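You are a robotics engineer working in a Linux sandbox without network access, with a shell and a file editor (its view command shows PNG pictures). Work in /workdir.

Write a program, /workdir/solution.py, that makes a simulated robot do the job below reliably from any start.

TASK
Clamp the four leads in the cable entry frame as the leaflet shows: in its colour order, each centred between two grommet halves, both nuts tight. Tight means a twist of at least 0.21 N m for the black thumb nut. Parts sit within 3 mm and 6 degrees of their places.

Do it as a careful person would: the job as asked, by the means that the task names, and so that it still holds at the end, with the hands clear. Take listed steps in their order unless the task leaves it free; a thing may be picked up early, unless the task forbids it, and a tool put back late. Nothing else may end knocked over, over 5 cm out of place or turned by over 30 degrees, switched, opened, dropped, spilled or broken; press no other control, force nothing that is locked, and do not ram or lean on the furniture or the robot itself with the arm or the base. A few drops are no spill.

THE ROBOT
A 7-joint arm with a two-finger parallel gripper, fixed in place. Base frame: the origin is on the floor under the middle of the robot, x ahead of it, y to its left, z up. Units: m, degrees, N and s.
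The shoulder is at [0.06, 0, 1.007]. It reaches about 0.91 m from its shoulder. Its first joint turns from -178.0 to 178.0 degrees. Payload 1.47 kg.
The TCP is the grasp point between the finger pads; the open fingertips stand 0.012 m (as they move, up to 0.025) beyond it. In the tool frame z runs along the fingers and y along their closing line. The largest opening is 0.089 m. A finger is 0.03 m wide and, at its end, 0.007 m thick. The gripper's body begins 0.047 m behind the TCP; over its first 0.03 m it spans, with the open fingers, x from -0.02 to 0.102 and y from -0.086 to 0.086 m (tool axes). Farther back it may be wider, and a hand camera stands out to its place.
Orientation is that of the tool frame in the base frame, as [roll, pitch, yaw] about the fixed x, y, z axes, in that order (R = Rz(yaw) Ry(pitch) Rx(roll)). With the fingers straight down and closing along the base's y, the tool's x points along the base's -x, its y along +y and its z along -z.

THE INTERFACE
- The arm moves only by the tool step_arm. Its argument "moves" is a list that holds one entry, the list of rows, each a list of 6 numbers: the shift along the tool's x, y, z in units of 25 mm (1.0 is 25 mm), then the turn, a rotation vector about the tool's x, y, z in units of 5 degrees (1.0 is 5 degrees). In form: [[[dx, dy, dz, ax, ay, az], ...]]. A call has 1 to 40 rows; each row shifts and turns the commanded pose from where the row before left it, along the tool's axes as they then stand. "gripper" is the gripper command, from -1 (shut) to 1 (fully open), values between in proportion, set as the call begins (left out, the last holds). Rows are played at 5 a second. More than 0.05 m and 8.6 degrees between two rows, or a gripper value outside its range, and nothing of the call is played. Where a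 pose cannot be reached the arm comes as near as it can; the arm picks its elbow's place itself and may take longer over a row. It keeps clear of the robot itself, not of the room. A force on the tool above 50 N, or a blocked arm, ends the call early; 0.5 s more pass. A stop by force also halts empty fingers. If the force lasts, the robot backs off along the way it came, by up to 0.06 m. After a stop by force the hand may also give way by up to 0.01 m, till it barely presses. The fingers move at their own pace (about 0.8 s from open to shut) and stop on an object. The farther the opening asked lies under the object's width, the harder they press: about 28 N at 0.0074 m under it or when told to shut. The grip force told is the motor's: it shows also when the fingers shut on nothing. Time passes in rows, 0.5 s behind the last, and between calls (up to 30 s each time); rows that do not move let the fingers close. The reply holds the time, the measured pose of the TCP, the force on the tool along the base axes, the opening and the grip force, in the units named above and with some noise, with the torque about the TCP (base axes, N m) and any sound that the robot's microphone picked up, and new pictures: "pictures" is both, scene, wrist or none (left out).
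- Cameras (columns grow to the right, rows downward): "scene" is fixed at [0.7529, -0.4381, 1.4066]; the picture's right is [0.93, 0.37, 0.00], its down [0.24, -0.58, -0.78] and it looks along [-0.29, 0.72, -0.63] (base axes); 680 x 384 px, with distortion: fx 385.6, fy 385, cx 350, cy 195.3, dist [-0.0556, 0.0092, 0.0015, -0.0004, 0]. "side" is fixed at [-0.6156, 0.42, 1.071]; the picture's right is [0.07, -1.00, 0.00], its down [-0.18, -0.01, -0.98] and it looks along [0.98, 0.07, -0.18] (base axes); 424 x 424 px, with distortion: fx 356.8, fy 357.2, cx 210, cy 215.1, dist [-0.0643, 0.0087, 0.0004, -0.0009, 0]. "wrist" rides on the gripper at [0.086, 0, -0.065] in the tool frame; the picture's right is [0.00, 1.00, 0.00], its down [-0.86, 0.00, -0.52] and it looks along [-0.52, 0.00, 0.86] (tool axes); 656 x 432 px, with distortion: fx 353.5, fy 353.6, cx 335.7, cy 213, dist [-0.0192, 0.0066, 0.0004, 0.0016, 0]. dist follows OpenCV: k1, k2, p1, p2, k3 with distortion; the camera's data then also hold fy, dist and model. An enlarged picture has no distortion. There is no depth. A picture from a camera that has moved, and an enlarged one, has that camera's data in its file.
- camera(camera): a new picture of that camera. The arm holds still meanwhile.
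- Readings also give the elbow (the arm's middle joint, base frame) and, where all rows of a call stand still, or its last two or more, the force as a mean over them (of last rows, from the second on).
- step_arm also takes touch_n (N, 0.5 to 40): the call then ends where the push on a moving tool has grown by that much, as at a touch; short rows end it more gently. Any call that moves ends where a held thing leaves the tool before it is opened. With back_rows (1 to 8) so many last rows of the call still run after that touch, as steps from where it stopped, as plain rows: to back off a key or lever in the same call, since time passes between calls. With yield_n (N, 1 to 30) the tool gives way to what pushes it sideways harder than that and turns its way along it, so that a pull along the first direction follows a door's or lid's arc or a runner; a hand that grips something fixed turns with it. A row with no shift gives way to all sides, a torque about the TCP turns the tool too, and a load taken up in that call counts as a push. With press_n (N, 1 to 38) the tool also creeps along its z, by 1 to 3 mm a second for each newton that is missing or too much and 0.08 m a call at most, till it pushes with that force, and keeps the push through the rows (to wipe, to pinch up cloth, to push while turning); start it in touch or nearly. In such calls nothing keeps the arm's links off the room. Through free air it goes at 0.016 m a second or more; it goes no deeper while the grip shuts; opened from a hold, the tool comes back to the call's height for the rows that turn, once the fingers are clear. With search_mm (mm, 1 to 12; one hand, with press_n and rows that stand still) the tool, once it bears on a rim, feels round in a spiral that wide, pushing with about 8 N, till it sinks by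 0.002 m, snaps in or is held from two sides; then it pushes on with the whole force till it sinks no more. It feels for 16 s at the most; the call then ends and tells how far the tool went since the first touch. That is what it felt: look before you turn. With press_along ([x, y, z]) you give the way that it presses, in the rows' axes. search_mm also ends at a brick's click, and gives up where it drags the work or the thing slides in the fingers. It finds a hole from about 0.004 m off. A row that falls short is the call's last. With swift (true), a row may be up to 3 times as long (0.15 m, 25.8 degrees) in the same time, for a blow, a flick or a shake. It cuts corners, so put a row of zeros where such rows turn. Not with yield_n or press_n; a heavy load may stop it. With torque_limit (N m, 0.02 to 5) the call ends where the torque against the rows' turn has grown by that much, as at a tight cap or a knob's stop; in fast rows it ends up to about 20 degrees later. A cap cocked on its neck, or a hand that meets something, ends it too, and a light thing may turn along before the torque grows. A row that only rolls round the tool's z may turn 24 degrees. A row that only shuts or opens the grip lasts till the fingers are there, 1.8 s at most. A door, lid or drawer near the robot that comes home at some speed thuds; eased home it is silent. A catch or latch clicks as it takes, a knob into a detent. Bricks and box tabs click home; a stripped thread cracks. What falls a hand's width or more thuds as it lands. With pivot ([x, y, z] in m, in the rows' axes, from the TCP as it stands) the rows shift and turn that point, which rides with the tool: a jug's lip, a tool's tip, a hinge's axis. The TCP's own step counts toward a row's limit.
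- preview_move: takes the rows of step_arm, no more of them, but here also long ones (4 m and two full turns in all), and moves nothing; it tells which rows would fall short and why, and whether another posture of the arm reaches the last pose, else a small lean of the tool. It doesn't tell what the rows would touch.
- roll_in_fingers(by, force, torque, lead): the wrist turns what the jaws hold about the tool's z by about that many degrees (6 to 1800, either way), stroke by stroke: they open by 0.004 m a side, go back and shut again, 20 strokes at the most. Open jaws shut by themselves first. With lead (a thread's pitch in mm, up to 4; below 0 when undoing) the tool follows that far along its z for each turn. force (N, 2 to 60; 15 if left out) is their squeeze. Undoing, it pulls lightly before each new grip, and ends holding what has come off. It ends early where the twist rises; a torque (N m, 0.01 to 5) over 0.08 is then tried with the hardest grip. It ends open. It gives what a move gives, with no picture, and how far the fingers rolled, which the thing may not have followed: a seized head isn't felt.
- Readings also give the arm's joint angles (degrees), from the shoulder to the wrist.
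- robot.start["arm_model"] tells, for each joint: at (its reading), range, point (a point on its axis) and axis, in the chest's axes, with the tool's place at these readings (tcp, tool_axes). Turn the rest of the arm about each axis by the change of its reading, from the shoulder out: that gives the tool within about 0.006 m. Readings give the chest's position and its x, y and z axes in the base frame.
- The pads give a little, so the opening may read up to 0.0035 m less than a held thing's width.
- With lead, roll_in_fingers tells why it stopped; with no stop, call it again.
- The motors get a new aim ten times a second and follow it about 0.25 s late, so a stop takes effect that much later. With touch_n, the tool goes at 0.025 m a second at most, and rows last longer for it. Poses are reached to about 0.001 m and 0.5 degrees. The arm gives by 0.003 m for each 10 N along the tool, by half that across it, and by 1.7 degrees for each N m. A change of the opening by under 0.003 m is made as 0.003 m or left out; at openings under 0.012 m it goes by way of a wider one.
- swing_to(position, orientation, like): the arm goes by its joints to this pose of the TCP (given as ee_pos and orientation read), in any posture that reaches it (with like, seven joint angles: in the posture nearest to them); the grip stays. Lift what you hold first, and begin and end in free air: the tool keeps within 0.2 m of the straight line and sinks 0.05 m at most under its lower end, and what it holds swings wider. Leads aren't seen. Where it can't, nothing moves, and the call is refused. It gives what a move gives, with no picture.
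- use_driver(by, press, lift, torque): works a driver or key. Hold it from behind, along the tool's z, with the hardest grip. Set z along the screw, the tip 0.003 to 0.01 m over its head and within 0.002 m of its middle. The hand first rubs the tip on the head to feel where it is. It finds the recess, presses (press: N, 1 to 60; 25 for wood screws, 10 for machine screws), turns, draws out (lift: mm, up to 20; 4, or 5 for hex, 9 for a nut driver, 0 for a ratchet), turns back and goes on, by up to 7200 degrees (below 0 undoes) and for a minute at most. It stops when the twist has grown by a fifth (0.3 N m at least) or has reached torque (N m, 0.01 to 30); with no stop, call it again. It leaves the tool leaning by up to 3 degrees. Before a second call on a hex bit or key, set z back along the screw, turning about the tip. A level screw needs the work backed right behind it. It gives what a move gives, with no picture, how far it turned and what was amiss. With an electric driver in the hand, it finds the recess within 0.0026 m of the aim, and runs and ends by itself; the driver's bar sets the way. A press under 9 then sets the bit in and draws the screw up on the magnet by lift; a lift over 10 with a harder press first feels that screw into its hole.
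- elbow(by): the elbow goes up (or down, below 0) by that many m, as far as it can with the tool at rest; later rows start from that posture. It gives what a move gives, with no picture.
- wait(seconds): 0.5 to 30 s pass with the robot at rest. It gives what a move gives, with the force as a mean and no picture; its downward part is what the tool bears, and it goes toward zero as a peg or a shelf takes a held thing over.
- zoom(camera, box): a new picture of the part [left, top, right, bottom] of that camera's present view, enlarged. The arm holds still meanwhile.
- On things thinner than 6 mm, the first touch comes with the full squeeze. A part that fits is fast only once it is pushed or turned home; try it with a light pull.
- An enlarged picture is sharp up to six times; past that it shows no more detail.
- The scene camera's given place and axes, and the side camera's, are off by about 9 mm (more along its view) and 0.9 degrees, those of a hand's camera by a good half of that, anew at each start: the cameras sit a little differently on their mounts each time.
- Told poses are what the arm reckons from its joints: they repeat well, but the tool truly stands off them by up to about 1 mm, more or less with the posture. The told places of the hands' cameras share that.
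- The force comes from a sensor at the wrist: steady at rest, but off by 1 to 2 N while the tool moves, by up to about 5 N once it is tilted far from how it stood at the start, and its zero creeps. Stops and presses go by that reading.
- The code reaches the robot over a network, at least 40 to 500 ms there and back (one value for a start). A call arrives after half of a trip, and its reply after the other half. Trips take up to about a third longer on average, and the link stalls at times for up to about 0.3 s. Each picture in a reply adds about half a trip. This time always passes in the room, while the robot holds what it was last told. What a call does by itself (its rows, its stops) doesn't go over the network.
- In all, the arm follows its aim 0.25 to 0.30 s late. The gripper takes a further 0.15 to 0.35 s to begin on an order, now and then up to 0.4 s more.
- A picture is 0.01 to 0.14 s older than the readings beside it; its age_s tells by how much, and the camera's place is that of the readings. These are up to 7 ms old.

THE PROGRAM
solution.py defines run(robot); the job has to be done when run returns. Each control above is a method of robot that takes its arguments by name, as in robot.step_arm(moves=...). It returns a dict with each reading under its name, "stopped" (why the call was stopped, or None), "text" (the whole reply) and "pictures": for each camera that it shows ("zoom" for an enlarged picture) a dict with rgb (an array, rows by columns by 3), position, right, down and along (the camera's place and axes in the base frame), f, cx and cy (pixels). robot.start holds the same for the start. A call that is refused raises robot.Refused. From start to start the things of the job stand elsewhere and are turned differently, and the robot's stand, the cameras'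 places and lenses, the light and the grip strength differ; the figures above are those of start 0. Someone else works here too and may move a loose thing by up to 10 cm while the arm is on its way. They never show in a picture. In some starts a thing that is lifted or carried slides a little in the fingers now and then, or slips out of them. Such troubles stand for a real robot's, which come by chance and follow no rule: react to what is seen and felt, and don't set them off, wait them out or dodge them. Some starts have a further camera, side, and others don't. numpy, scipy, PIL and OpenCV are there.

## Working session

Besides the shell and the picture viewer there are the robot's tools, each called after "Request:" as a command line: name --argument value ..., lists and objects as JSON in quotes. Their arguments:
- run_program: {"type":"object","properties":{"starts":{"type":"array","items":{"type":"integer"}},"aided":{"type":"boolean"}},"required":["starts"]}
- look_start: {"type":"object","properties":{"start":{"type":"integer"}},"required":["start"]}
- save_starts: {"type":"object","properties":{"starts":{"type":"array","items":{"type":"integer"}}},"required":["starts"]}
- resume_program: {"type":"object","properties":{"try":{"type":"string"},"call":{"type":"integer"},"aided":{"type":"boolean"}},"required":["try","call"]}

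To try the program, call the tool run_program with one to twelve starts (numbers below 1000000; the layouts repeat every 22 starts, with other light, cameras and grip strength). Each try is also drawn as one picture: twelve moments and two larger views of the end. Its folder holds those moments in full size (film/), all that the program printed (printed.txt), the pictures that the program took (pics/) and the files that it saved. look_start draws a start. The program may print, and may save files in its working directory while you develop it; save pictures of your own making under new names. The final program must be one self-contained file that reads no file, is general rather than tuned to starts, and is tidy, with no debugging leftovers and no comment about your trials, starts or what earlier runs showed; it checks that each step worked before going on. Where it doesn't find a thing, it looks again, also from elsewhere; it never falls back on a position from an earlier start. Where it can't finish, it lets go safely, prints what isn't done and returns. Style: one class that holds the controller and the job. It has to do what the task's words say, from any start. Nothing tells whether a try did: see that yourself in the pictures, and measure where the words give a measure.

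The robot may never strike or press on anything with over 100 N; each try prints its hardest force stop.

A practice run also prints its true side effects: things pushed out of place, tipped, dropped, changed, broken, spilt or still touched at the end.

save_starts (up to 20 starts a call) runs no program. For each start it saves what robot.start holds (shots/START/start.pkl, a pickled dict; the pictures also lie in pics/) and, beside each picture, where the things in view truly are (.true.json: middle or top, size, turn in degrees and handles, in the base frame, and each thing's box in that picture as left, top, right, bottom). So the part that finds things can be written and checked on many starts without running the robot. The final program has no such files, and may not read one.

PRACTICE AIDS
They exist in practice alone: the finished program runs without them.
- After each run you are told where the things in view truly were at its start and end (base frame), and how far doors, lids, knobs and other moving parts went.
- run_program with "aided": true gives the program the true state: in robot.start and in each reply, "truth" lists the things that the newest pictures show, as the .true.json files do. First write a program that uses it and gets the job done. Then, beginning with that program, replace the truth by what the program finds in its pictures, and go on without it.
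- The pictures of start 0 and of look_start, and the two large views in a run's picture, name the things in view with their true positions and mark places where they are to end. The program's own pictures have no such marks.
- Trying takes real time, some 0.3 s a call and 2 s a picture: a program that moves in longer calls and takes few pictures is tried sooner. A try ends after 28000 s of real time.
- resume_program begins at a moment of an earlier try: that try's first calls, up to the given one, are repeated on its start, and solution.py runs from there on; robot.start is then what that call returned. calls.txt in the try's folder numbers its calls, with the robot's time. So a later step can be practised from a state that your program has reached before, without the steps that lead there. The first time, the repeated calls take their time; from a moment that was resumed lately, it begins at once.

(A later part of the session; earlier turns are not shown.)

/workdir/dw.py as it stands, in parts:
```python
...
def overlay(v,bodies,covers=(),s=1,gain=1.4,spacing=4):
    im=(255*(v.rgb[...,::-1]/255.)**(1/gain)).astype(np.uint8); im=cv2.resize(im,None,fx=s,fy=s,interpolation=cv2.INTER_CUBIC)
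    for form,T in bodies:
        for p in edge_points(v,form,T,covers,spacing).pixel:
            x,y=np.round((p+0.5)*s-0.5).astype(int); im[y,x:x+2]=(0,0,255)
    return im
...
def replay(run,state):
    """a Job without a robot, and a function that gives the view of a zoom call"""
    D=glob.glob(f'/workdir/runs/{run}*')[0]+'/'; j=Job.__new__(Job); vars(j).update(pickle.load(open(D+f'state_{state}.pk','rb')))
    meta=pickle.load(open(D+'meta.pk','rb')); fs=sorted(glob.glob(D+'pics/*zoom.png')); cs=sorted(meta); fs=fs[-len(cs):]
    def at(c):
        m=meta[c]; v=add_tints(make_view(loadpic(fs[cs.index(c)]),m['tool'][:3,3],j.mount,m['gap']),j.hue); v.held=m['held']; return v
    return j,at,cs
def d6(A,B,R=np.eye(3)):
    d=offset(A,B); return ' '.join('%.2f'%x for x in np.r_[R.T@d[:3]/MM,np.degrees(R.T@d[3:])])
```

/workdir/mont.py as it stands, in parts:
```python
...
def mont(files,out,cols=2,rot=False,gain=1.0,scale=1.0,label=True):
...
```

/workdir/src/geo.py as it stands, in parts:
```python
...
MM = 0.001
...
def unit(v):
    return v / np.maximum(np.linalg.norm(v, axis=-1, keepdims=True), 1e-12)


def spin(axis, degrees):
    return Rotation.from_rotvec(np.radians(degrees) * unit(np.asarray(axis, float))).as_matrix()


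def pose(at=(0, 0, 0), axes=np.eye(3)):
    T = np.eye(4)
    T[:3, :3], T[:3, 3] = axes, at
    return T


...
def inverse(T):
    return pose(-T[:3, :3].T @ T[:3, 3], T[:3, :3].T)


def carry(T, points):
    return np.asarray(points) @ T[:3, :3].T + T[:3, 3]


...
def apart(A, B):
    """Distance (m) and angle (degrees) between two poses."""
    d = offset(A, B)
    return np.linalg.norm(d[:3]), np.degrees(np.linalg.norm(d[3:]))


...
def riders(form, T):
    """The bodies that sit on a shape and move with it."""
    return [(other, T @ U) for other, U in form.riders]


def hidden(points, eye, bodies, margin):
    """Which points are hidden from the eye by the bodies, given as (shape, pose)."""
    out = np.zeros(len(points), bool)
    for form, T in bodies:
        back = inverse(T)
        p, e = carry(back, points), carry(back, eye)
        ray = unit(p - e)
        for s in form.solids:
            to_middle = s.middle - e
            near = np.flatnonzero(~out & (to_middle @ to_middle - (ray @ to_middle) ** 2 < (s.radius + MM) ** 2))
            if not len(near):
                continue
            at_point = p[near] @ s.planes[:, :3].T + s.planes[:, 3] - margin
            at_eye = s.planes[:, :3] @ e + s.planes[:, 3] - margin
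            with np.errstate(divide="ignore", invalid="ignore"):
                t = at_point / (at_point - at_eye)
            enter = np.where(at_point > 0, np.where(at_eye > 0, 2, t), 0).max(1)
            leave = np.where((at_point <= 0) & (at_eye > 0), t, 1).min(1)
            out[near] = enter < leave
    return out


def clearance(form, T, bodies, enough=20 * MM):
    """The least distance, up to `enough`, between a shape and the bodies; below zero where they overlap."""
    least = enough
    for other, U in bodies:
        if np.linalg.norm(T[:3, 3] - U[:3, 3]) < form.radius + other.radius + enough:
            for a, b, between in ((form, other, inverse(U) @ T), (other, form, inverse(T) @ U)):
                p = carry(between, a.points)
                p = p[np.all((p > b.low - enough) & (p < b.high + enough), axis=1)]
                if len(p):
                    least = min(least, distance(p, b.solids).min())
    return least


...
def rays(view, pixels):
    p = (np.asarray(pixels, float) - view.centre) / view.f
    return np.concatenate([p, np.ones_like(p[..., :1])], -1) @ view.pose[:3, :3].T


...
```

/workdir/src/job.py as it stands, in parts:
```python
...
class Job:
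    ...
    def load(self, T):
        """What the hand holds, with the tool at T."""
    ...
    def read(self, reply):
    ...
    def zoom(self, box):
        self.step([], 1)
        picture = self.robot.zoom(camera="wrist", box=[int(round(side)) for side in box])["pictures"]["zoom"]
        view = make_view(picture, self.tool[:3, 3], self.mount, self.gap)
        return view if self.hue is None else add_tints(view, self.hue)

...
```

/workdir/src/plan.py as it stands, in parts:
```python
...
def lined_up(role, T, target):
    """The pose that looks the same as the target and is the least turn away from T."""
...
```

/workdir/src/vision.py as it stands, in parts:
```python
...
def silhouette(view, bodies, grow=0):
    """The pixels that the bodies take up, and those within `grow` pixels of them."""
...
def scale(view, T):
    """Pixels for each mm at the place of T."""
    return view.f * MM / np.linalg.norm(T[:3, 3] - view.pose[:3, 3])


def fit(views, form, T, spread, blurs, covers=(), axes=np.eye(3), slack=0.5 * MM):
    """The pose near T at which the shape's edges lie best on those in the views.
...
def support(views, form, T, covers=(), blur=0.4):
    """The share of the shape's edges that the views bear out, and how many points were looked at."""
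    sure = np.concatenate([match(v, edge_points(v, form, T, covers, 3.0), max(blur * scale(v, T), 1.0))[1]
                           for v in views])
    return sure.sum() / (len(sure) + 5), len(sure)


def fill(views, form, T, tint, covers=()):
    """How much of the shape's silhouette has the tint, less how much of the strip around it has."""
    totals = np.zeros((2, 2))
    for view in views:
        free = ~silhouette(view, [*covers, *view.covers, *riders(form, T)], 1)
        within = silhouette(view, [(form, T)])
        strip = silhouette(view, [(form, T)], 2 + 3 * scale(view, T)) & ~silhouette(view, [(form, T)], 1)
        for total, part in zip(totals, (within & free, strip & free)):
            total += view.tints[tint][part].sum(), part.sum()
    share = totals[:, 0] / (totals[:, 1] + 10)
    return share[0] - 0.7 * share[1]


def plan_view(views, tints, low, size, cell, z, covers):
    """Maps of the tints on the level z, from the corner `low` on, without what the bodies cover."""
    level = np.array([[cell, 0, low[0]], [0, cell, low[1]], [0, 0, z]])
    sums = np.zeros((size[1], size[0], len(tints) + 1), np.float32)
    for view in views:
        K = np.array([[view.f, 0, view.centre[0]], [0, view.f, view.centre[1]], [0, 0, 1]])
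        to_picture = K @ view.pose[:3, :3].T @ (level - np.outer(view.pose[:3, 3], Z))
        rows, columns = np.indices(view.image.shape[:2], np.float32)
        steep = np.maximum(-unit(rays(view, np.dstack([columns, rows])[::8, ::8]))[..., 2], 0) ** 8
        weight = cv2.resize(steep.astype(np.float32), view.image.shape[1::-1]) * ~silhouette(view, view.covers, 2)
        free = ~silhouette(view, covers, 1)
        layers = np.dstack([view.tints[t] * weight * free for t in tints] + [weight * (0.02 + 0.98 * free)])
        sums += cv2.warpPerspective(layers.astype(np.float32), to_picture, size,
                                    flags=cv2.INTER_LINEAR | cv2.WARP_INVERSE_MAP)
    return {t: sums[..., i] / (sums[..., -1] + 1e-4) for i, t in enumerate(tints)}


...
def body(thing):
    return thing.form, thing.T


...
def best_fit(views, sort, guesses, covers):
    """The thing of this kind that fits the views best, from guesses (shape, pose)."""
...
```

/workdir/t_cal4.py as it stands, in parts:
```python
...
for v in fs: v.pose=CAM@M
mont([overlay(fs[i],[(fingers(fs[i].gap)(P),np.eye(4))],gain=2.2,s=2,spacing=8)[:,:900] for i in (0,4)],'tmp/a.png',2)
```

```bash
cd /workdir && cat src/hand.py src/plan.py; cat tracer.py hooks.py dw.py sol_trace.py mont.py
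```

```text
# ---------------------------------------------------------------- the hand (mm, in the tool's axes)

OPEN = 89 * MM
CAMERA = pose((0.086, 0, -0.065), spin(Y, -31.15) @ np.column_stack([Y, -X, Z]))


def fingertip(gap):
    """How far the fingertips stand beyond the TCP at this opening."""
    return (np.sqrt(55 ** 2 - (gap / MM / 2 - 9) ** 2) - 29.75) * MM


def finger_shape(gap):
    """The pads and the ends of the fingers, exact enough to calibrate the camera on."""
    g, tip = gap / MM / 2, fingertip(gap) / MM
    solids = [plate((-15.9, s * (g + 2.05), tip - 45), (15.9, s * (g + 7.05), tip), 3.8) for s in SIDES]
    solids += [plate((-14.8, s * g, tip - 38.5), (14.8, s * (g + 2.04), tip - 1.25), 3.15) for s in SIDES]
    return shape(solids, cut=lambda p: (p[:, 2] < tip - 29) & (np.abs(p[:, 1]) > g + 0.5))


@functools.cache
def jaw_shape(millimetres):
    """The room that the fingers and their links take up."""
    g, tip = millimetres / 2, fingertip(millimetres * MM) / MM
    solids = []
    for s in SIDES:
        solids += [plate((-16, s * g, tip - 42), (16, s * (g + 7), tip), 3.8),
                   block((-9, s * (g + 6), tip - 40), (9, s * (g + 13.5), tip - 12)),
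                   solid([(a * x, s * y, z) for a in SIDES for x, z, ys in
                          ((14, tip - 29, (g + 5, g + 22)), (20, -47, (g, g + 42)), (20, -80, (5, g + 42))) for y in ys])]
    return shape(solids)


@functools.cache
def wrist_shape():
    """The room that the hand's body, its camera and the wrist take up."""
    return shape([block((-20, -45, -80), (20, 45, -47)), block((-42, -52, -175), (42, 52, -77), 8),
                  block((68, -24, -95), (106, 24, -45), 6), block((30, -20, -160), (95, 20, -85), 6),
                  block((-72, -22, -170), (-30, 22, -105), 4), lathe([(50, -340), (50, -160)], sides=12)], grain=8 * MM)


def jaws(gap):
    return jaw_shape(round(gap / MM))


# ---------------------------------------------------------------- holds and seats

LEANS = (0, 8, -8, 16, -16, 24, -24, 32, -32, 40, -40, 48, -48, 56, -56)


def grips(thing):
    """Where the jaws can close on a thing, in its own axes and mm.

    Each grip is the closing axis, the middle of the grip, the depths to which the fingertips may bite (the best
    first), and whether the thing can be fitted from it."""
    if thing.role == "half":
        bites = (12, 7.5) if thing.T[2, 2] > -0.5 else (7.5, 12)
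        return [(s * axis, (0, 0, 0), bites, axis is Y) for axis in (Y, X, Z) for s in SIDES]
    if thing.role == "lead":
        bites = thing.form.high[0] / MM + np.array([6, 4])
        return [(s * X, (0, y, 0), bites, abs(y) > 50 and s * y < 0) for y in (60, -60, 0) for s in SIDES]
    if thing.role == "bar":
        return [(s * axis, (x, 0, 0), (9, 6), axis is Y and 25 < -s * x < 45)
                for x in (28, -28, 40, -40, 0, 14, -14, 55, -55, 70, -70) for axis in (Y, Z) for s in SIDES]
    around = [spin(Z, a) @ Y for a in range(0, 360, 15)]
    return [(axis, (0, 0, 0), (6, 4, 2.5) if thing.role == "washer" else (9, 7), True) for axis in around]


def holds(thing, corners=(1,)):
    """The poses of the tool against the thing in which it may be picked up.

    A leaning finger takes the thing near its lower corner (1), in its middle (0) or near its upper corner (-1)."""
    R = thing.T[:3, :3]
    for closing, middle, bites, fits in grips(thing):
        if abs(R[2] @ closing) > 0.4:
            continue
        up = max((s * a for a in (X, Y, Z) for s in SIDES if abs(a @ closing) < 1e-6), key=lambda a: R[2] @ a)
        width = np.ptp(thing.form.corners @ closing)
        fingers = jaws(width).solids[0].corners
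        for lean, corner in itertools.product(LEANS, corners):
            along = spin(closing, lean) @ -up
            axes = np.column_stack([np.cross(closing, along), closing, along])
            anchor = np.array([-corner * np.clip(lean / 2, -9, 9) * MM, 0, fingertip(width)])
            G = pose(np.multiply(middle, MM) - axes @ anchor, axes)
            slack = (thing.form.corners @ up).max() - (carry(G, fingers) @ up).min()
            for rank, bite in enumerate(np.add(bites, (1 - corner) * 9 * abs(np.sin(np.radians(lean))))):
                cost = abs(lean) + angle(R @ along, -Z) + 12 * rank + 0.2 * abs(middle[0]) + 30 * abs(R[2] @ closing)
                yield Record(pose=pose((slack - bite * MM) * up) @ G, width=width, fits=fits, cost=cost,
                             pinch=bite < 3)


def seats(order):
    """The leaflet's steps: what goes where on the frame.

    A part has to go in straight from `entry` above its seat. It is aimed `press` deeper than where it is let go,
    which is `lift` above its seat, and stops at a push of `touch` N."""
    def seat(name, x, z, entry, touch, press=0.0, lift=0.0, turn=LEVEL):
        return Record(name=name, pose=pose((x * MM, 0, z * MM)) @ turn, entry=entry * MM, touch=touch,
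                      press=press * MM, lift=lift * MM)

    lanes = list(zip(SLOTS, order))
    return ([seat(half, x, RAIL_TOP + 9, POST_TOP - RAIL_TOP, 9, press=1.5) for x, (_, half) in lanes]
            + [seat(lead, x, RAIL_TOP + 18, 8, 3) for x, (lead, _) in lanes]
            + [seat(half, x, POST_TOP - 9, 18, 9, press=1.5, turn=OVER) for x, (_, half) in lanes]
            + [seat("bar", 0, POST_TOP + 6, STUD_TOP - POST_TOP, 4)]
            + [seat("washer", x, POST_TOP + 13.25, STUD_TOP - POST_TOP - 12, 3, lift=6) for x in STUDS]
            + [seat("nut", x, POST_TOP + 22.5, STUD_TOP - POST_TOP - 14.5, 5, press=2, lift=8) for x in STUDS])


def alike(role, T):
    """The poses that look the same as T for a thing of this role."""
    return [T @ turned(Z, a) for a in range(0, 360, 15 if role in ("washer", "nut") else 180)]


def lined_up(role, T, target):
    """The pose that looks the same as the target and is the least turn away from T."""
    if role in ("washer", "nut", "lead"):
        axis = Y if role == "lead" else Z
        own, wanted = T[:3, :3] @ axis, target[:3, :3] @ axis
        if role != "nut" and own @ wanted < 0:
            wanted = -wanted
        return pose(target[:3, 3], spin(np.cross(own, wanted), angle(own, wanted)) @ T[:3, :3])
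    return min(alike(role, target), key=lambda U: apart(T, U)[1])


def levelled(R):
    """The axes turned the least way till one of them is upright."""
    up = max((s * axis for axis in R.T for s in SIDES), key=lambda axis: axis[2])
    return spin(np.cross(up, Z), angle(up, Z)) @ R


def turnings(thing, seat):
    """The axes with which a thing may be put down to get nearer to the way up that its seat asks, the best first."""
    R = levelled(thing.T[:3, :3])
    top = R[:, 2] * np.sign(seat.pose[2, 2])
    if thing.role in ("lead", "washer") or top[2] > 0.5 or thing.role == "bar" and top[2] < -0.5:
        return [[R]]
    if top[2] < -0.5:
        return [[spin(R[:, 1], 90 * s) @ R for s in SIDES]]
    tops = [top, -top] if thing.role == "bar" else [top]
    return [[spin(np.cross(top, Z), degrees) @ R for top in tops] for degrees in (90, 70, 50, 38)]


def sits(thing, seat, frame):
    """Whether a thing lies at its seat, or no higher over it than where it is let go."""
    miss = offset(lined_up(thing.role, thing.T, frame @ seat.pose), thing.T)
    return (np.linalg.norm(miss[:2]) < 2 * MM and -2 * MM < miss[2] < 2 * MM + seat.lift * (thing.role == "nut")
            and np.degrees(np.linalg.norm(miss[3:])) < (8 if thing.role in ("washer", "nut") else 4))


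def lowest(bodies):
    return min(carry(T, form.corners)[:, 2].min() for form, T in bodies)


def arm_clearance(chain, joints, bodies):
    """The least distance from the forearm and the wrist to the bodies."""
    points = forward(chain, joints)[1]
    line = np.linspace(points[3], points[5], 8)
    return min((distance(carry(inverse(T), line), form.solids).min() for form, T in bodies), default=1) - 60 * MM


def way_in(T):
    """The direction, as near to straight up as the jaws allow, in which the open hand leaves the pose."""
    return unit(Z - T[2, 1] * T[:3, 1])


def backed(T, by):
    return pose(by * way_in(T)) @ T


def lifted(T, by):
    return pose(by * Z) @ T
"""dev only: logs and overlays round the Job's methods"""
from dw import *
import dw, traceback
class Tr: pass
def install(robot, truth=False):
    os.makedirs('ov',exist_ok=True); log=open('log.txt','w',buffering=1); st=Tr(); st.calls=0; st.pics=0; st.depth=0; st.t=0; st.truth=None; st.t0=time.time(); st.nov=0
    def say(*a): print(f'c{st.calls}',*a,file=log)
    class R:
        Refused=robot.Refused; start=robot.start
        def __getattr__(s,n):
            f=getattr(robot,n)
            def g(**k):
                o=f(**k); st.calls+=1; st.t=o.get('time_s',st.t); st.last=o
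                if o.get('truth'): st.truth=o['truth']
                if o.get('stopped'): say('STOP',n,o['stopped'].replace('the force on the tool changed by as much as was asked','touch').split('; the commanded')[0][:130])
                if 'sound' in o.get('text','') or 'heard' in o.get('text',''): say('!SOUND',[l for l in o['text'].split('\n') if 'sound' in l or 'heard' in l])
                if n=='roll_in_fingers': say('roll',o.get('fingers rolled'),o.get('strokes'),o['ee_pos'],o['joint angles'][-1])
                return o
            return g
    def d6(A,B,R=np.eye(3)):
        d=offset(A,B); return ' '.join('%.2f'%x for x in np.r_[R.T@d[:3]/MM,np.degrees(R.T@d[3:])])
    def ov(tag,view,bodies,covers=()):
        st.nov+=1; cv2.imwrite(f'ov/{st.calls:04d}_{tag}.jpg',overlay(view,bodies,covers,gain=1.6),[1,90])
    def wrap(name,before=None,after=None,quiet=False):
        f=getattr(Job,name)
        def g(j,*a,**k):
            if not quiet: say(name,*[getattr(x,'name',x) for x in a if hasattr(x,'name') or isinstance(x,(int,str))])
            b=before(j,*a,**k) if before else None; st.depth+=not quiet; t0=time.time()
            try: r=f(j,*a,**k)
            except RuntimeError as e:
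                if not getattr(e,'told',0): say('!TROUBLE',name,str(e).split('; the comm')[0]); e.told=1
                raise
            finally: st.depth-=not quiet
            if after: after(j,r,b,*a,**k)
            return r
        setattr(Job,name,g)
    st.say,st.d6,st.ov,st.wrap=say,d6,ov,wrap
    import hooks; hooks.add(st,dw)
    return R(),st
def save(j,f):
    d={k:v for k,v in vars(j).items() if k!='robot'}; pickle.dump(d,open(f,'wb'))
def go(robot,state=None,main='work'):
    r,st=install(robot)
    if state:
        j=Job.__new__(Job); vars(j).update(pickle.load(open(state,'rb'))); j.robot=r; j.read(robot.start); st.calls=int(state.split('_')[-1][:-3])
    else: j=Job(r)
    st.save=lambda: (save(j,f'state_{st.calls}.pk'),pickle.dump(st.meta,open('meta.pk','wb')))
    try: getattr(j,main)()
    except Exception as e: open('exc.txt','w').write(traceback.format_exc()); print('EXC',repr(e))
    st.save()
    print('fitted',sum(bool(t.seat) for t in j.things),'calls',st.calls,'t',st.t,'real %.0f cpu %.0f'%(time.time()-st.t0,time.process_time()),'troubles',open('log.txt').read().count('TROUBLE'))
from dw import *
def add(st,dw):
    say,d6,ov,wrap=st.say,st.d6,st.ov,st.wrap
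    def desc(j,t): return '%s r%.0f a%.0f z%.1f t%.0f'%(t.name,100*np.linalg.norm(t.T[:2,3]-[.06,0]),heading(t.T[:3,3]-[.06,0,0]),(t.T[2,3]-j.bench)/MM,angle(t.T[:3,2],Z))
    def miss(j): return [n for n,k in j.kinds.items() if missing(j.things,k)]
    def a_zoom(j,v,b,box): st.view=v; st.meta[st.calls]=dict(tool=v.tool,gap=v.gap,held=j.held and (j.held.thing.name,j.held.pose))
    st.meta={}; wrap('zoom',after=a_zoom,quiet=True)
    def a_prep(j,r,b): say('!bench',round(j.bench,4),'facing',round(j.facing),'missing',miss(j),'weak',[(t.name,round(t.grade,2)) for t in j.things if t.grade<1.25 and t.role not in('rack','tray')]); st.save()
    wrap('prepare',after=a_prep,quiet=True)
    def a_take(j,r,b,*a,**k):
        new=[t for t in j.things if not any(t is u for u in b)]
        if j.steps and len(new)<4: say('!found',[desc(j,t)+' g%.2f'%t.grade for t in new],'missing',miss(j))
    wrap('take_in',lambda j,*a,**k:list(j.things),a_take,True)
    wrap('seat',after=lambda j,r,b,t,s:s and (say('SEAT',t.name,d6(lined_up(t.role,t.on_frame,s.pose),t.on_frame)),st.save()),quiet=True)
    def a_two(j,r,b,*a,**k): st.two=r
    wrap('look_twice',after=a_two,quiet=True)
    def a_refit(j,r,b,views,t):
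        say('refit' if r else '!refit failed',desc(j,t),'d',d6(b,lined_up(t.role,b,t.T)))
        cv2.imwrite(f'ov/{st.calls:04d}_refit_{t.role}.jpg',np.hstack([overlay(v,[body(t)],gain=1.6) for v in views[:2]]))
    wrap('refit',lambda j,v,t:t.T,a_refit,True)
    def a_plan(j,w,b,t,*a,**k):
        say(('' if w and w.cost<45 else '!')+'plan %s %.1fs'%(t.name,time.time()-b),w and 'lean %.0f/%.0f extra %.0f cost %.0f pinch %d at %s'%(angle((t.T@w.hold.pose)[:3,2],-Z),angle((w.target@w.hold.pose)[:3,2],-Z),(w.opening-w.hold.width)/MM,w.cost,w.hold.pinch,(carry(w.hold.pose,[0,0,fingertip(w.hold.width)])/MM).round(1)))
    wrap('plan',lambda *a,**k:time.time(),a_plan,True)
    def a_pick(j,r,b,t,w):
        say('picked d',d6(b,t.T),'gap %.1f'%(j.gap/MM)); ov('pick',st.view,[body(t)])
    wrap('pick',lambda j,t,w:t.T,a_pick,True)
    def a_load(j,r,b,v):
        s=support([v],*j.load(v.tool)[0],blur=.2); say(('!' if s[0]<.52 else '')+'load',j.held.thing.role,d6(b,j.held.pose),'s%.2f n%d'%s,'gap %.1f'%(j.gap/MM))
    wrap('see_load',lambda j,v:j.held.pose,a_load,True)
    def a_frame(j,r,b,vs,c):
        F=j.the('frame'); s=support(vs,*body(F),c); say(('!' if apart(b,F.T)[0]>2*MM or s[0]<.52 else '')+'frame d',d6(b,F.T,b[:3,:3]),'z %.2f'%((F.T[2,3]-j.bench)/MM),'s%.2f n%d'%s)
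        if j.held: ov('frame',vs[0],[body(F)]+list(c),[])
    wrap('see_frame',lambda j,*a:j.the('frame').T,a_frame,True)
    def a_ff(j,r,b,vs): say('!find_frame d',d6(b,j.the('frame').T,b[:3,:3]))
    wrap('find_frame',lambda j,*a:j.the('frame').T,a_ff,True)
    def a_glide(j,r,b,*a,**k):
        if r and j.held: say('   at',(carry(inverse(j.the('frame').T),(j.tool@j.held.pose)[:3,3])/MM).round(1))
    wrap('glide',None,a_glide,True)
    def b_rel(j): say('release at',(carry(inverse(j.the('frame').T),(j.tool@j.held.pose)[:3,3])/MM).round(1),st.last['contact_force'])
    wrap('release',b_rel,None,True)
    for n in ('survey','look_around','recover','put_away','lay_ready','tighten'): wrap(n,lambda j,*a,n=n,**k:say(('' if n=='tighten' else '!')+n,*[x for x in a if isinstance(x,int)]),None,True)
    for n in ('insert','read_leaflet','travel','move','fill_seat','inspect'): wrap(n,quiet=True)
import sys,json,glob,os,pickle,time
for _f in ('geo','kin','models','hand','vision','plan','job'):
    if os.path.exists(f'/workdir/src/{_f}.py'): exec(compile(open(f'/workdir/src/{_f}.py').read(),f'/workdir/src/{_f}.py','exec'))
np.set_printoptions(precision=4,suppress=True,linewidth=170)
sys.path.insert(0,'/workdir')
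from mont import mont
def overlay(v,bodies,covers=(),s=1,gain=1.4,spacing=4):
    im=(255*(v.rgb[...,::-1]/255.)**(1/gain)).astype(np.uint8); im=cv2.resize(im,None,fx=s,fy=s,interpolation=cv2.INTER_CUBIC)
    for form,T in bodies:
        for p in edge_points(v,form,T,covers,spacing).pixel:
            x,y=np.round((p+0.5)*s-0.5).astype(int); im[y,x:x+2]=(0,0,255)
    return im
def loadpic(f):
    c=json.load(open(f.replace('.png','.json'))); c['rgb']=cv2.imread(f)[...,::-1].copy(); return c
def asview(c,mount=None,gap=0.0888):
    A=np.c_[c['right'],c['down'],c['along']]
    return make_view(c,np.array(c['position'])-A@CAMERA[:3,:3].T@CAMERA[:3,3],CAMERA if mount is None else mount,gap)
def survey(s):
    cs=[loadpic(f) for f in sorted(glob.glob(glob.glob(f'runs/01[45]_start{s}')[0]+'/pics/*zoom.png'))]
    f=f'tmp/mount{s}.npy'
    if not os.path.exists(f):
        M,q=calibrate([asview(c) for c in cs[:10:2]]); np.save(f,M); print(s,'mount',(offset(CAMERA,M)*[1e3,1e3,1e3,57.3,57.3,57.3]).round(2),round(q,2))
    vs=[asview(c,np.load(f)) for c in cs]; h=bench_hue([v.rgb for v in vs])
    return [add_tints(v,h) for v in vs]
HEAD={s:(0 if s in (3,7,8,11,14,17,18,19) else 45) for s in range(22)}
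def things_of(s):
    return [Record(name=n,role=catalogue()[n].role,form=catalogue()[n].forms[i],T=T) for n,i,T in pickle.load(open(f'/workdir/tmp/things{s}.pk','rb'))]
def crop(v,t,half=None,s=4,gain=1.8,draw=True):
    c=project(v,t.T[:3,3]).round().astype(int); h=half or int(t.form.radius/MM*scale(v,t.T)*1.25+6)
    im=np.pad(overlay(v,[body(t)] if draw else [],s=s,gain=gain,spacing=2),((h*s,h*s),(h*s,h*s),(0,0)))
    c=np.clip(c,0,[655,431]); return im[c[1]*s:(c[1]+2*h)*s,c[0]*s:(c[0]+2*h)*s].copy()
def topview(s,res=0.0016):
    vs=survey(s); a,b=np.meshgrid(np.arange(0.65,-0.65,-res),np.arange(1.0,0.25,-res)); P=np.stack([b,a,0*a+0.75],-1)@spin(Z,HEAD[s]).T
    best=np.full(a.shape,1e9); out=np.zeros(a.shape+(3,),np.uint8)
    for v in vs:
        u=project(v,P); d=np.linalg.norm(u-[335,190],axis=-1); ok=inside(v,u)&~((u[...,1]>270)&(np.abs(u[...,0]-335)>60))&(d<best)
        out[ok]=sample(v.rgb,u)[ok]; best[ok]=d[ok]
    r=np.hypot(P[...,0]-.06,P[...,1]); out[np.abs(r-0.725)<res/2]=(255,0,0)
    return out[...,::-1].copy()
def replay(run,state):
    """a Job without a robot, and a function that gives the view of a zoom call"""
    D=glob.glob(f'/workdir/runs/{run}*')[0]+'/'; j=Job.__new__(Job); vars(j).update(pickle.load(open(D+f'state_{state}.pk','rb')))
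    meta=pickle.load(open(D+'meta.pk','rb')); fs=sorted(glob.glob(D+'pics/*zoom.png')); cs=sorted(meta); fs=fs[-len(cs):]
    def at(c):
        m=meta[c]; v=add_tints(make_view(loadpic(fs[cs.index(c)]),m['tool'][:3,3],j.mount,m['gap']),j.hue); v.held=m['held']; return v
    return j,at,cs
def d6(A,B,R=np.eye(3)):
    d=offset(A,B); return ' '.join('%.2f'%x for x in np.r_[R.T@d[:3]/MM,np.degrees(R.T@d[3:])])
import sys; sys.path.insert(0,'/workdir')
import tracer
def run(robot):
    tracer.go(robot)
import sys,cv2,numpy as np,glob
def mont(files,out,cols=2,rot=False,gain=1.0,scale=1.0,label=True):
    ims=[]
    for f in files:
        im=cv2.imread(f) if isinstance(f,str) else f
        if rot: im=im[::-1,::-1].copy()
        if gain!=1: im=(255*(im/255.)**(1/gain)).astype(np.uint8)
        if scale!=1: im=cv2.resize(im,None,fx=scale,fy=scale,interpolation=cv2.INTER_AREA if scale<1 else cv2.INTER_CUBIC)
        if label and isinstance(f,str): cv2.putText(im,f.split('/')[-1][:-4],(4,14),0,0.45,(0,255,255),1)
        ims.append(im)
    H=max(i.shape[0] for i in ims);W=max(i.shape[1] for i in ims)
    rows=-(-len(ims)//cols); M=np.zeros((rows*H,cols*W,3),np.uint8)
    for k,im in enumerate(ims): M[k//cols*H:k//cols*H+im.shape[0],k%cols*W:k%cols*W+im.shape[1]]=im
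    cv2.imwrite(out,M)
if __name__=='__main__':
    import argparse
    a=argparse.ArgumentParser(); a.add_argument('out'); a.add_argument('files',nargs='+'); a.add_argument('-c',type=int,default=2); a.add_argument('-r',action='store_true'); a.add_argument('-g',type=float,default=1); a.add_argument('-s',type=float,default=1)
    a=a.parse_args(); mont(a.files,a.out,a.c,a.r,a.g,a.s)
```

View /workdir/start0/pics/000_scene.png

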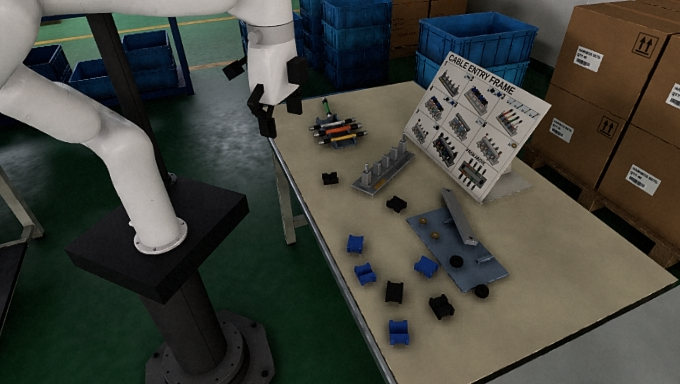

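```bash
cd /workdir && ls runs | tail -8; ls runs/023_start6 runs/023_start6/pics | head -40; cat runs/023_start6/log.txt | head -50; nproc; free -g
```

```text
017_start6
018_start1
019_start1
020_start1
021_start1
022_start1
023_start1
023_start6
runs/023_start6:
calls.txt
exc.txt
film
film.png
log.txt
meta.pk
ov
pics
printed.txt
solution.py
state_1262.pk
state_45.pk

runs/023_start6/pics:
000_scene.json
000_scene.png
000_side.json
000_side.png
000_wrist.json
000_wrist.png
005_zoom.json
005_zoom.png
007_zoom.json
007_zoom.png
010_zoom.json
010_zoom.png
014_zoom.json
014_zoom.png
017_zoom.json
017_zoom.png
021_zoom.json
021_zoom.png
024_zoom.json
024_zoom.png
028_zoom.json
028_zoom.png
032_zoom.json
032_zoom.png
035_zoom.json
c45 !bench 0.7387 facing 43 missing [] weak [('washer', np.float64(1.19))]
c51 refit blue half r37 a62 z8.9 t0 d 0.88 -0.75 -0.59 0.85 0.25 -0.77
c51 plan blue half 0.0s lean 0/0 extra 12 cost 4 pinch 0 at [ 0.  0. -3.]
c60 picked d 0.78 -0.30 0.42 -0.17 -0.40 -0.03 gap 32.8
c64 load half -0.05 -0.10 0.44 0.33 -0.21 0.25 s0.62 n505 gap 32.8
c64 frame d 0.04 -0.69 0.34 -0.10 0.03 -0.01 z 0.34 s0.67 n1207
c67 load half -0.02 0.03 -0.03 -0.11 -0.02 -0.13 s0.64 n541 gap 32.8
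c67 frame d -0.40 -0.03 -0.18 -0.13 -0.01 0.00 z 0.16 s0.71 n1353
c72 STOP step_arm stopped in row 7: touch
c72    at [-71.8   0.3  62.7]
c77 STOP step_arm stopped in row 6: touch
c77    at [-71.9  -0.   62.2]
c80 load half 0.03 -0.01 -0.02 0.09 -0.05 0.04 s0.62 n544 gap 32.8
c80 frame d 0.13 0.01 0.03 -0.04 -0.01 0.00 z 0.19 s0.72 n1350
c85 STOP step_arm stopped in row 7: touch
c85    at [-71.    0.3  63.3]
c90 release at [-72.1  -0.   28.6] [-0.8, -0.1, 0.1]
c99 !TROUBLE see_frame the frame is not where it was
c99 !recover 2
c106 !find_frame d 0.15 1.01 -0.11 0.15 0.14 0.03
c112 !frame d -0.13 -0.04 -0.40 0.11 0.05 0.04 z -0.32 s0.49 n3852
c112 !refit failed blue half r49 a61 z29.3 t0 d 0.00 0.00 0.00 0.00 0.00 0.00
c112 !look_around 3
c118 !found [] missing ['blue half']
c118 !TROUBLE inspect the blue half is not where it was
c118 !recover 3
c125 !find_frame d -0.05 -0.15 0.44 0.00 -0.05 -0.03
c125 !survey 1
c158 !find_frame d 0.55 1.05 0.30 0.03 -0.12 0.07
c158 !found [] missing ['blue half', 'black half']
c164 refit blue half r62 a3 z9.0 t0 d -0.17 -0.58 -0.31 0.11 -0.70 -0.07
c164 plan blue half 0.0s lean 0/0 extra 12 cost 0 pinch 0 at [ 0.  0. -3.]
c173 picked d 0.03 -0.15 -0.34 -0.13 0.26 -0.13 gap 32.3
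c177 load half 0.58 -0.09 0.46 0.23 0.03 0.10 s0.64 n486 gap 32.3
c177 !frame d 1.17 -1.49 4.35 0.20 0.01 -0.35 z 4.76 s0.54 n1194
c180 load half 0.10 -0.02 -0.08 -0.09 0.18 -0.01 s0.63 n524 gap 32.3
c180 !frame d -1.72 -0.30 -4.65 -0.32 -0.02 0.26 z 0.11 s0.62 n1343
c185 STOP step_arm stopped in row 18: touch
c185    at [-71.4  -0.   46.8]
c188 STOP step_arm stopped in row 7: touch
c188    at [-71.8   0.1  46.6]
c191 load half -0.02 0.03 -0.36 0.08 0.10 -0.05 s0.62 n524 gap 32.3
c191 frame d -0.07 -0.32 0.20 -0.12 -0.02 0.03 z 0.31 s0.63 n1406
c196 STOP step_arm stopped in row 17: touch
c196    at [-71.8   0.1  46.7]
c198 STOP step_arm stopped in row 5: touch
c198    at [-71.5   0.2  46.8]
c203 STOP step_arm stopped in row 6: touch
c203    at [-71.4  -0.3  46.6]
c205 STOP step_arm stopped in row 6: touch
2
               total        used        free      shared  buff/cache   available
Mem:               3           0           3           0           0           3
Swap:              0           0           0
```

```bash
cd /workdir && python3 - <<'E'
import pickle,glob
for r in ('023_start6','023_start1','022_start1'):
    try:
        m=pickle.load(open(f'runs/{r}/meta.pk','rb'))
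    except Exception as e: print(r,e); continue
    fs=sorted(int(f.split('/')[-1].split('_')[0]) for f in glob.glob(f'runs/{r}/pics/*zoom.png'))
    print(r,len(m),len(fs),sorted(m)[:12],fs[:12],sorted(m)[-3:],fs[-3:])
E
head -70 runs/023_start6/calls.txt; ls runs/022_start1 runs/023_start1; du -sh runs; df -h /workdir
```

```text
023_start6 150 150 [4, 6, 9, 12, 15, 18, 21, 24, 27, 30, 33, 36] [5, 7, 10, 14, 17, 21, 24, 28, 32, 35, 39, 42] [1212, 1231, 1248] [1279, 1299, 1316]
023_start1 56 56 [4, 6, 9, 12, 15, 18, 21, 24, 27, 30, 33, 36] [5, 7, 10, 14, 18, 21, 25, 28, 32, 36, 39, 43] [331, 350, 368] [376, 396, 415]
022_start1 [Errno 2] No such file or directory: 'runs/022_start1/meta.pk'
1 1.1 s step_arm
2 4.2 s swing_to
3 5.1 s step_arm
4 5.3 s zoom
5 6.2 s step_arm
6 6.4 s zoom
7 8.9 s swing_to
8 9.8 s step_arm
9 9.9 s zoom
10 11.6 s swing_to
11 12.5 s step_arm
12 12.7 s zoom
13 14.3 s swing_to
14 15.2 s step_arm
15 15.4 s zoom
16 17.1 s swing_to
17 17.9 s step_arm
18 18.1 s zoom
19 20.2 s swing_to
20 21.1 s step_arm
21 21.3 s zoom
22 23.5 s swing_to
23 25.2 s step_arm
24 25.4 s zoom
25 27.7 s swing_to
26 29.4 s step_arm
27 29.5 s zoom
28 31.1 s swing_to
29 32.0 s step_arm
30 32.1 s zoom
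31 34.4 s swing_to
32 36.1 s step_arm
33 36.2 s zoom
34 37.9 s swing_to
35 38.8 s step_arm
36 38.9 s zoom
37 46.6 s swing_to
38 48.4 s step_arm
39 48.5 s zoom
40 50.0 s swing_to
41 51.0 s step_arm
42 51.1 s zoom
43 62.5 s swing_to
44 63.4 s step_arm
45 63.6 s zoom
46 66.4 s swing_to
47 67.3 s step_arm
48 67.5 s zoom
49 69.1 s swing_to
50 70.0 s step_arm
51 70.2 s zoom
52 72.0 s step_arm
53 75.1 s swing_to
54 78.7 s step_arm
55 79.6 s step_arm
56 79.8 s zoom
57 81.7 s step_arm
58 83.8 s step_arm
59 85.9 s step_arm
60 87.8 s step_arm
61 91.8 s step_arm
62 94.8 s swing_to
63 95.7 s step_arm
64 95.8 s zoom
65 98.8 s step_arm
66 99.7 s step_arm
67 100.0 s zoom
68 101.9 s step_arm
69 103.4 s step_arm
70 104.9 s step_arm
runs/022_start1:
calls.txt
exc.txt
film
film.png
log.txt
ov
pics
printed.txt
solution.py
state_104.pk
state_136.pk
state_168.pk
state_200.pk
state_230.pk
state_265.pk
state_297.pk
state_329.pk
state_365.pk
state_45.pk
state_73.pk

runs/023_start1:
calls.txt
exc.txt
film
film.png
log.txt
meta.pk
ov
pics
printed.txt
solution.py
state_388.pk
state_45.pk
585M	runs
Filesystem      Size  Used Avail Use% Mounted on
/dev/vda        252G  2.2G   79G   3% /
```

```bash
cd /workdir && cp -r src tmp/src_v1 && python3 - <<'E'
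import re
p='src/geo.py'; s=open(p).read()
a=s.index('def hidden('); b=s.index('def clearance(')
s=s[:a]+'''def depths(eye, sights, bodies, margin=0.0):
    """How far from the eye each line of sight first meets one of the bodies, given as (shape, pose)."""
    out = np.full(len(sights), np.inf)
    for form, T in bodies:
        e, ways = carry(inverse(T), eye), sights @ T[:3, :3]
        for s in form.solids:
            to_middle = s.middle - e
            near = np.flatnonzero(to_middle @ to_middle - (ways @ to_middle) ** 2 < (s.radius + MM) ** 2)
            if len(near):
                rate = ways[near] @ s.planes[:, :3].T + 1e-12
                t = (margin - s.planes[:, :3] @ e - s.planes[:, 3]) / rate
                enter, leave = np.where(rate < 0, t, 0).max(1), np.where(rate > 0, t, np.inf).min(1)
                out[near] = np.minimum(out[near], np.where(enter < leave, enter, np.inf))
    return out


def hidden(points, eye, bodies, margin):
    return depths(eye, unit(points - eye), bodies, margin) < np.linalg.norm(points - eye, axis=1)


'''+s[b:]
open(p,'w').write(s)
p='src/vision.py'; s=open(p).read()
a=s.index('def fill('); b=s.index('def plan_view(')
s=s[:a]+'''def fill(views, form, T, tint, covers=()):
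    """How much of what shows of the shape has the tint, less how much of the strip around it has."""
    totals = np.zeros((2, 2))
    for view in views:
        others, eye = [*covers, *view.covers, *riders(form, T)], view.pose[:3, 3]
        within = np.argwhere(silhouette(view, [(form, T)]))
        stride = 1 + len(within) // 400
        sights = unit(rays(view, within[::stride, ::-1]))
        shown = within[::stride][depths(eye, sights, [(form, T)]) < depths(eye, sights, others, 0.3 * MM)]
        strip = silhouette(view, [(form, T)], 2 + 3 * scale(view, T)) & ~silhouette(view, [(form, T), *others], 1)
        totals += [(stride * view.tints[tint][tuple(shown.T)].sum(), stride * len(shown)),
                   (view.tints[tint][strip].sum(), strip.sum())]
    share = totals[:, 0] / (totals[:, 1] + 10)
    return share[0] - 0.7 * share[1]


'''+s[b:]
open(p,'w').write(s)
p='dw.py'; s=open(p).read()
s=s.replace("fs=sorted(glob.glob(D+'pics/*zoom.png'));","fs=sorted(glob.glob(D+'pics/*zoom.png'),key=lambda f:int(f.split('/')[-1].split('_')[0]));")
open(p,'w').write(s)
E
cat > t_a.py <<'E'
from dw import *
j,at,cs=replay('023_start6',45)
print(cs[:40])
F=j.the('frame')
for c in (64,67,80):
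    v=at(c); T=fit([v],*body(F),(3,3,1,.05,.05,2),FINER); print(c,d6(F.T,T),support([v],F.form,T),fill([v],F.form,T,'grey'))
for pair in ((96,99),(109,112),(103,106)):
    vs=[at(c) for c in pair]; T=fit(vs,*body(F),(3,3,1,.05,.05,2),FINER); print(pair,d6(F.T,T),support(vs,F.form,T),fill(vs,F.form,T,'grey'),[round(scale(v,T),2) for v in vs])
    s=j.steps[0]; k=j.kinds[s.name]; t0=time.time()
    t=best_fit(vs,k,[(k.forms[0],T@s.pose)],[(F.form,T)]); print(' ',t.grade,d6(lined_up('half',t.T,T@s.pose),t.T),support(vs,t.form,t.T,[(F.form,T)]),time.time()-t0)
mont([overlay(v,[(F.form,T),body(t)],gain=1.6) for v in [at(96),at(99)]],'tmp/a.png')
E
python3 t_a.py
```

```text
[4, 6, 9, 12, 15, 18, 21, 24, 27, 30, 33, 36, 39, 42, 45, 48, 51, 56, 64, 67, 80, 96, 99, 103, 106, 109, 112, 115, 118, 122, 125, 128, 131, 134, 137, 140, 143, 146, 149, 152]
64 0.64 -0.24 0.21 -0.08 -0.06 0.01 (np.float64(0.6002332054644629), 1422) 0.7150071434890135
67 0.55 -0.55 0.16 -0.05 -0.19 -0.02 (np.float64(0.5760870665747528), 1949) 0.5490217034767667
80 0.55 -0.42 0.23 -0.06 -0.18 0.01 (np.float64(0.589146484383698), 1942) 0.5502831058652147
(96, 99) -0.11 0.24 0.65 0.10 -0.05 0.10 (np.float64(0.4219783476249893), 4364) 0.6040619537950269 [np.float64(3.76), np.float64(3.14)]
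  1.4524003578407152 0.16 0.25 -0.03 0.20 0.03 0.02 (np.float64(0.5411910438567809), 984) 0.10044360160827637
(109, 112) -0.33 -0.08 -0.30 -0.16 0.08 0.08 (np.float64(0.4573565291001389), 4444) 0.6713366432131935 [np.float64(3.07), np.float64(3.72)]
  1.5187223105350731 0.29 0.33 -0.15 0.08 -0.22 0.11 (np.float64(0.5846966278621949), 913) 0.09998536109924316
(103, 106) -0.31 0.08 -0.26 -0.13 0.00 0.03 (np.float64(0.5832549756706306), 3249) 0.7841599816855206 [np.float64(1.23), np.float64(1.52)]
  1.5827208132760044 0.00 0.16 -0.59 0.39 0.24 0.24 (np.float64(0.6680197100863439), 324) 0.06358456611633301
```

View /workdir/tmp/a.png

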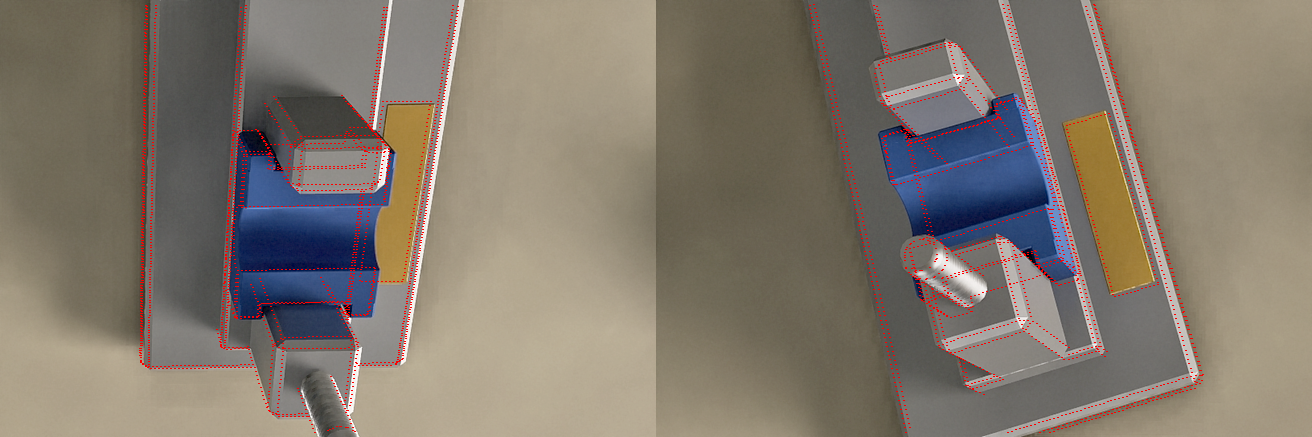

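```bash
cd /workdir && cat > t_a.py <<'E'
from dw import *
j,at,cs=replay('023_start6',45)
F=j.the('frame')
def load(v):
    if not v.held: return []
    return [(j.kinds[v.held[0]].forms[0],v.tool@v.held[1])]
rng=np.random.default_rng(0)
for cc in ((64,),(67,),(177,),(96,99)):
    vs=[at(c) for c in cc]; cov=load(vs[0]); T0=fit(vs,*body(F),(3,3,1,.05,.05,2),FINER,cov); print(cc,'%.2f %.2f'%(support(vs,F.form,T0,cov)[0],fill(vs,F.form,T0,'grey',cov)))
    for d in ((48,0,0),(-48,0,0),(10,0,0),(0,10,0),(0,-20,0),(24,0,0),(5,5,3),(-4,2,0),(0,0,10),(0,4,0),(30,30,20)):
        G=F.T@pose(np.r_[d[:2],0]*MM,spin(Z,d[2])); out=[]
        for bl in ((),(6,5,4,3,2)):
            T=fit(vs,F.form,G,(6,6,.02,.01,.01,3),bl,cov) if bl else G
            T=fit(vs,F.form,T,(3,3,1,.05,.05,2),FINER,cov)
            out.append('err %5.1f z %4.1f s%.2f f%.2f'%(apart(T,T0)[0]/MM,(T[2,3]-T0[2,3])/MM,support(vs,F.form,T,cov)[0],fill(vs,F.form,T,'grey',cov)))
        print('   ',d,*out,sep=' | ')
E
python3 t_a.py
```

```text
(64,) 0.67 0.79
    | (48, 0, 0) | err  49.2 z  3.0 s0.50 f0.55 | err  48.3 z  0.7 s0.51 f0.60
    | (-48, 0, 0) | err  47.9 z  0.1 s0.63 f0.77 | err  48.0 z  0.1 s0.63 f0.77
    | (10, 0, 0) | err   8.5 z -0.0 s0.54 f0.69 | err   7.9 z -0.0 s0.56 f0.69
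    | (0, 10, 0) | err   9.9 z -3.4 s0.15 f0.58 | err   0.0 z  0.0 s0.67 f0.79
    | (0, -20, 0) | err  17.2 z  0.9 s0.28 f0.31 | err  17.0 z -0.5 s0.28 f0.31
    | (24, 0, 0) | err  22.1 z  0.0 s0.49 f0.55 | err  20.3 z  0.1 s0.49 f0.51
    | (5, 5, 3) | err   3.0 z -0.2 s0.60 f0.74 | err   0.0 z  0.0 s0.67 f0.79
    | (-4, 2, 0) | err   0.0 z  0.0 s0.67 f0.79 | err   0.0 z  0.0 s0.67 f0.79
    | (0, 0, 10) | err   5.5 z -1.3 s0.21 f0.35 | err  11.7 z -0.6 s0.23 f0.47
    | (0, 4, 0) | err   4.8 z  4.4 s0.61 f0.74 | err   0.0 z  0.0 s0.67 f0.79
    | (30, 30, 20) | err  41.3 z  1.6 s0.26 f0.48 | err  38.9 z  0.0 s0.49 f0.57
(67,) 0.71 0.79
    | (48, 0, 0) | err  48.0 z -0.1 s0.57 f0.58 | err  48.0 z -0.1 s0.57 f0.58
    | (-48, 0, 0) | err  48.0 z  0.1 s0.60 f0.73 | err  48.0 z  0.1 s0.60 f0.74
    | (10, 0, 0) | err  11.0 z -0.0 s0.59 f0.76 | err  11.9 z -0.0 s0.59 f0.75
    | (0, 10, 0) | err  19.0 z -13.4 s0.11 f0.62 | err   0.0 z -0.0 s0.71 f0.78
    | (0, -20, 0) | err  18.3 z -3.7 s0.27 f0.34 | err  18.9 z -4.1 s0.27 f0.33
    | (24, 0, 0) | err  25.2 z  0.0 s0.57 f0.71 | err  24.0 z -0.0 s0.57 f0.73
    | (5, 5, 3) | err   6.5 z  0.0 s0.60 f0.72 | err   0.0 z  0.0 s0.71 f0.76
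    | (-4, 2, 0) | err   0.0 z -0.0 s0.71 f0.80 | err   0.0 z -0.0 s0.71 f0.80
    | (0, 0, 10) | err   9.0 z -3.2 s0.17 f0.47 | err   0.0 z  0.0 s0.71 f0.76
    | (0, 4, 0) | err   0.0 z -0.0 s0.71 f0.77 | err   0.0 z  0.0 s0.71 f0.77
    | (30, 30, 20) | err  42.8 z  4.1 s0.32 f0.65 | err  37.5 z -0.0 s0.58 f0.70
(177,) 0.54 0.55
    | (48, 0, 0) | err  47.0 z -2.8 s0.48 f0.58 | err  46.6 z -4.6 s0.50 f0.61
    | (-48, 0, 0) | err  48.0 z  0.1 s0.50 f0.55 | err  48.0 z  0.1 s0.49 f0.58
    | (10, 0, 0) | err  10.6 z  0.2 s0.48 f0.46 | err  10.5 z  0.2 s0.48 f0.47
    | (0, 10, 0) | err  22.9 z -17.9 s0.17 f0.39 | err   0.0 z -0.0 s0.54 f0.56
    | (0, -20, 0) | err  18.8 z -3.9 s0.28 f0.13 | err  19.0 z -4.0 s0.27 f0.13
    | (24, 0, 0) | err  22.6 z -0.0 s0.44 f0.43 | err  22.5 z -0.0 s0.44 f0.43
    | (5, 5, 3) | err   8.1 z  0.1 s0.47 f0.55 | err   0.0 z  0.0 s0.54 f0.56
    | (-4, 2, 0) | err   0.7 z  0.1 s0.53 f0.56 | err   0.0 z  0.0 s0.54 f0.56
    | (0, 0, 10) | err   7.7 z -4.8 s0.21 f0.21 | err  14.7 z -7.9 s0.25 f0.26
    | (0, 4, 0) | err   5.0 z -4.7 s0.42 f0.37 | err   0.0 z -0.0 s0.54 f0.55
    | (30, 30, 20) | err  38.5 z -4.0 s0.28 f0.39 | err  34.7 z -4.5 s0.44 f0.55
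(96, 99) 0.42 0.60
    | (48, 0, 0) | err  47.6 z  0.1 s0.31 f0.48 | err  47.6 z  0.1 s0.31 f0.49
    | (-48, 0, 0) | err  48.0 z  0.1 s0.35 f0.57 | err  48.0 z  0.1 s0.35 f0.57
    | (10, 0, 0) | err   9.9 z  0.2 s0.28 f0.44 | err   5.4 z  0.2 s0.29 f0.45
    | (0, 10, 0) | err  10.7 z -2.3 s0.12 f0.42 | err   0.0 z  0.0 s0.42 f0.59
    | (0, -20, 0) | err  24.2 z -11.3 s0.15 f0.17 | err  23.7 z -10.3 s0.16 f0.20
    | (24, 0, 0) | err  23.4 z  0.2 s0.26 f0.39 | err  19.3 z  0.2 s0.29 f0.37
    | (5, 5, 3) | err   2.8 z  0.3 s0.33 f0.56 | err   0.0 z  0.0 s0.42 f0.59
    | (-4, 2, 0) | err   1.5 z  0.1 s0.35 f0.63 | err   0.0 z  0.0 s0.42 f0.60
    | (0, 0, 10) | err   2.3 z  1.5 s0.16 f0.25 | err   8.4 z  0.1 s0.19 f0.33
    | (0, 4, 0) | err   1.4 z  1.2 s0.53 f0.60 | err   0.0 z  0.0 s0.42 f0.59
    | (30, 30, 20) | err  41.5 z  0.2 s0.16 f0.27 | err  36.5 z  1.3 s0.30 f0.43
```

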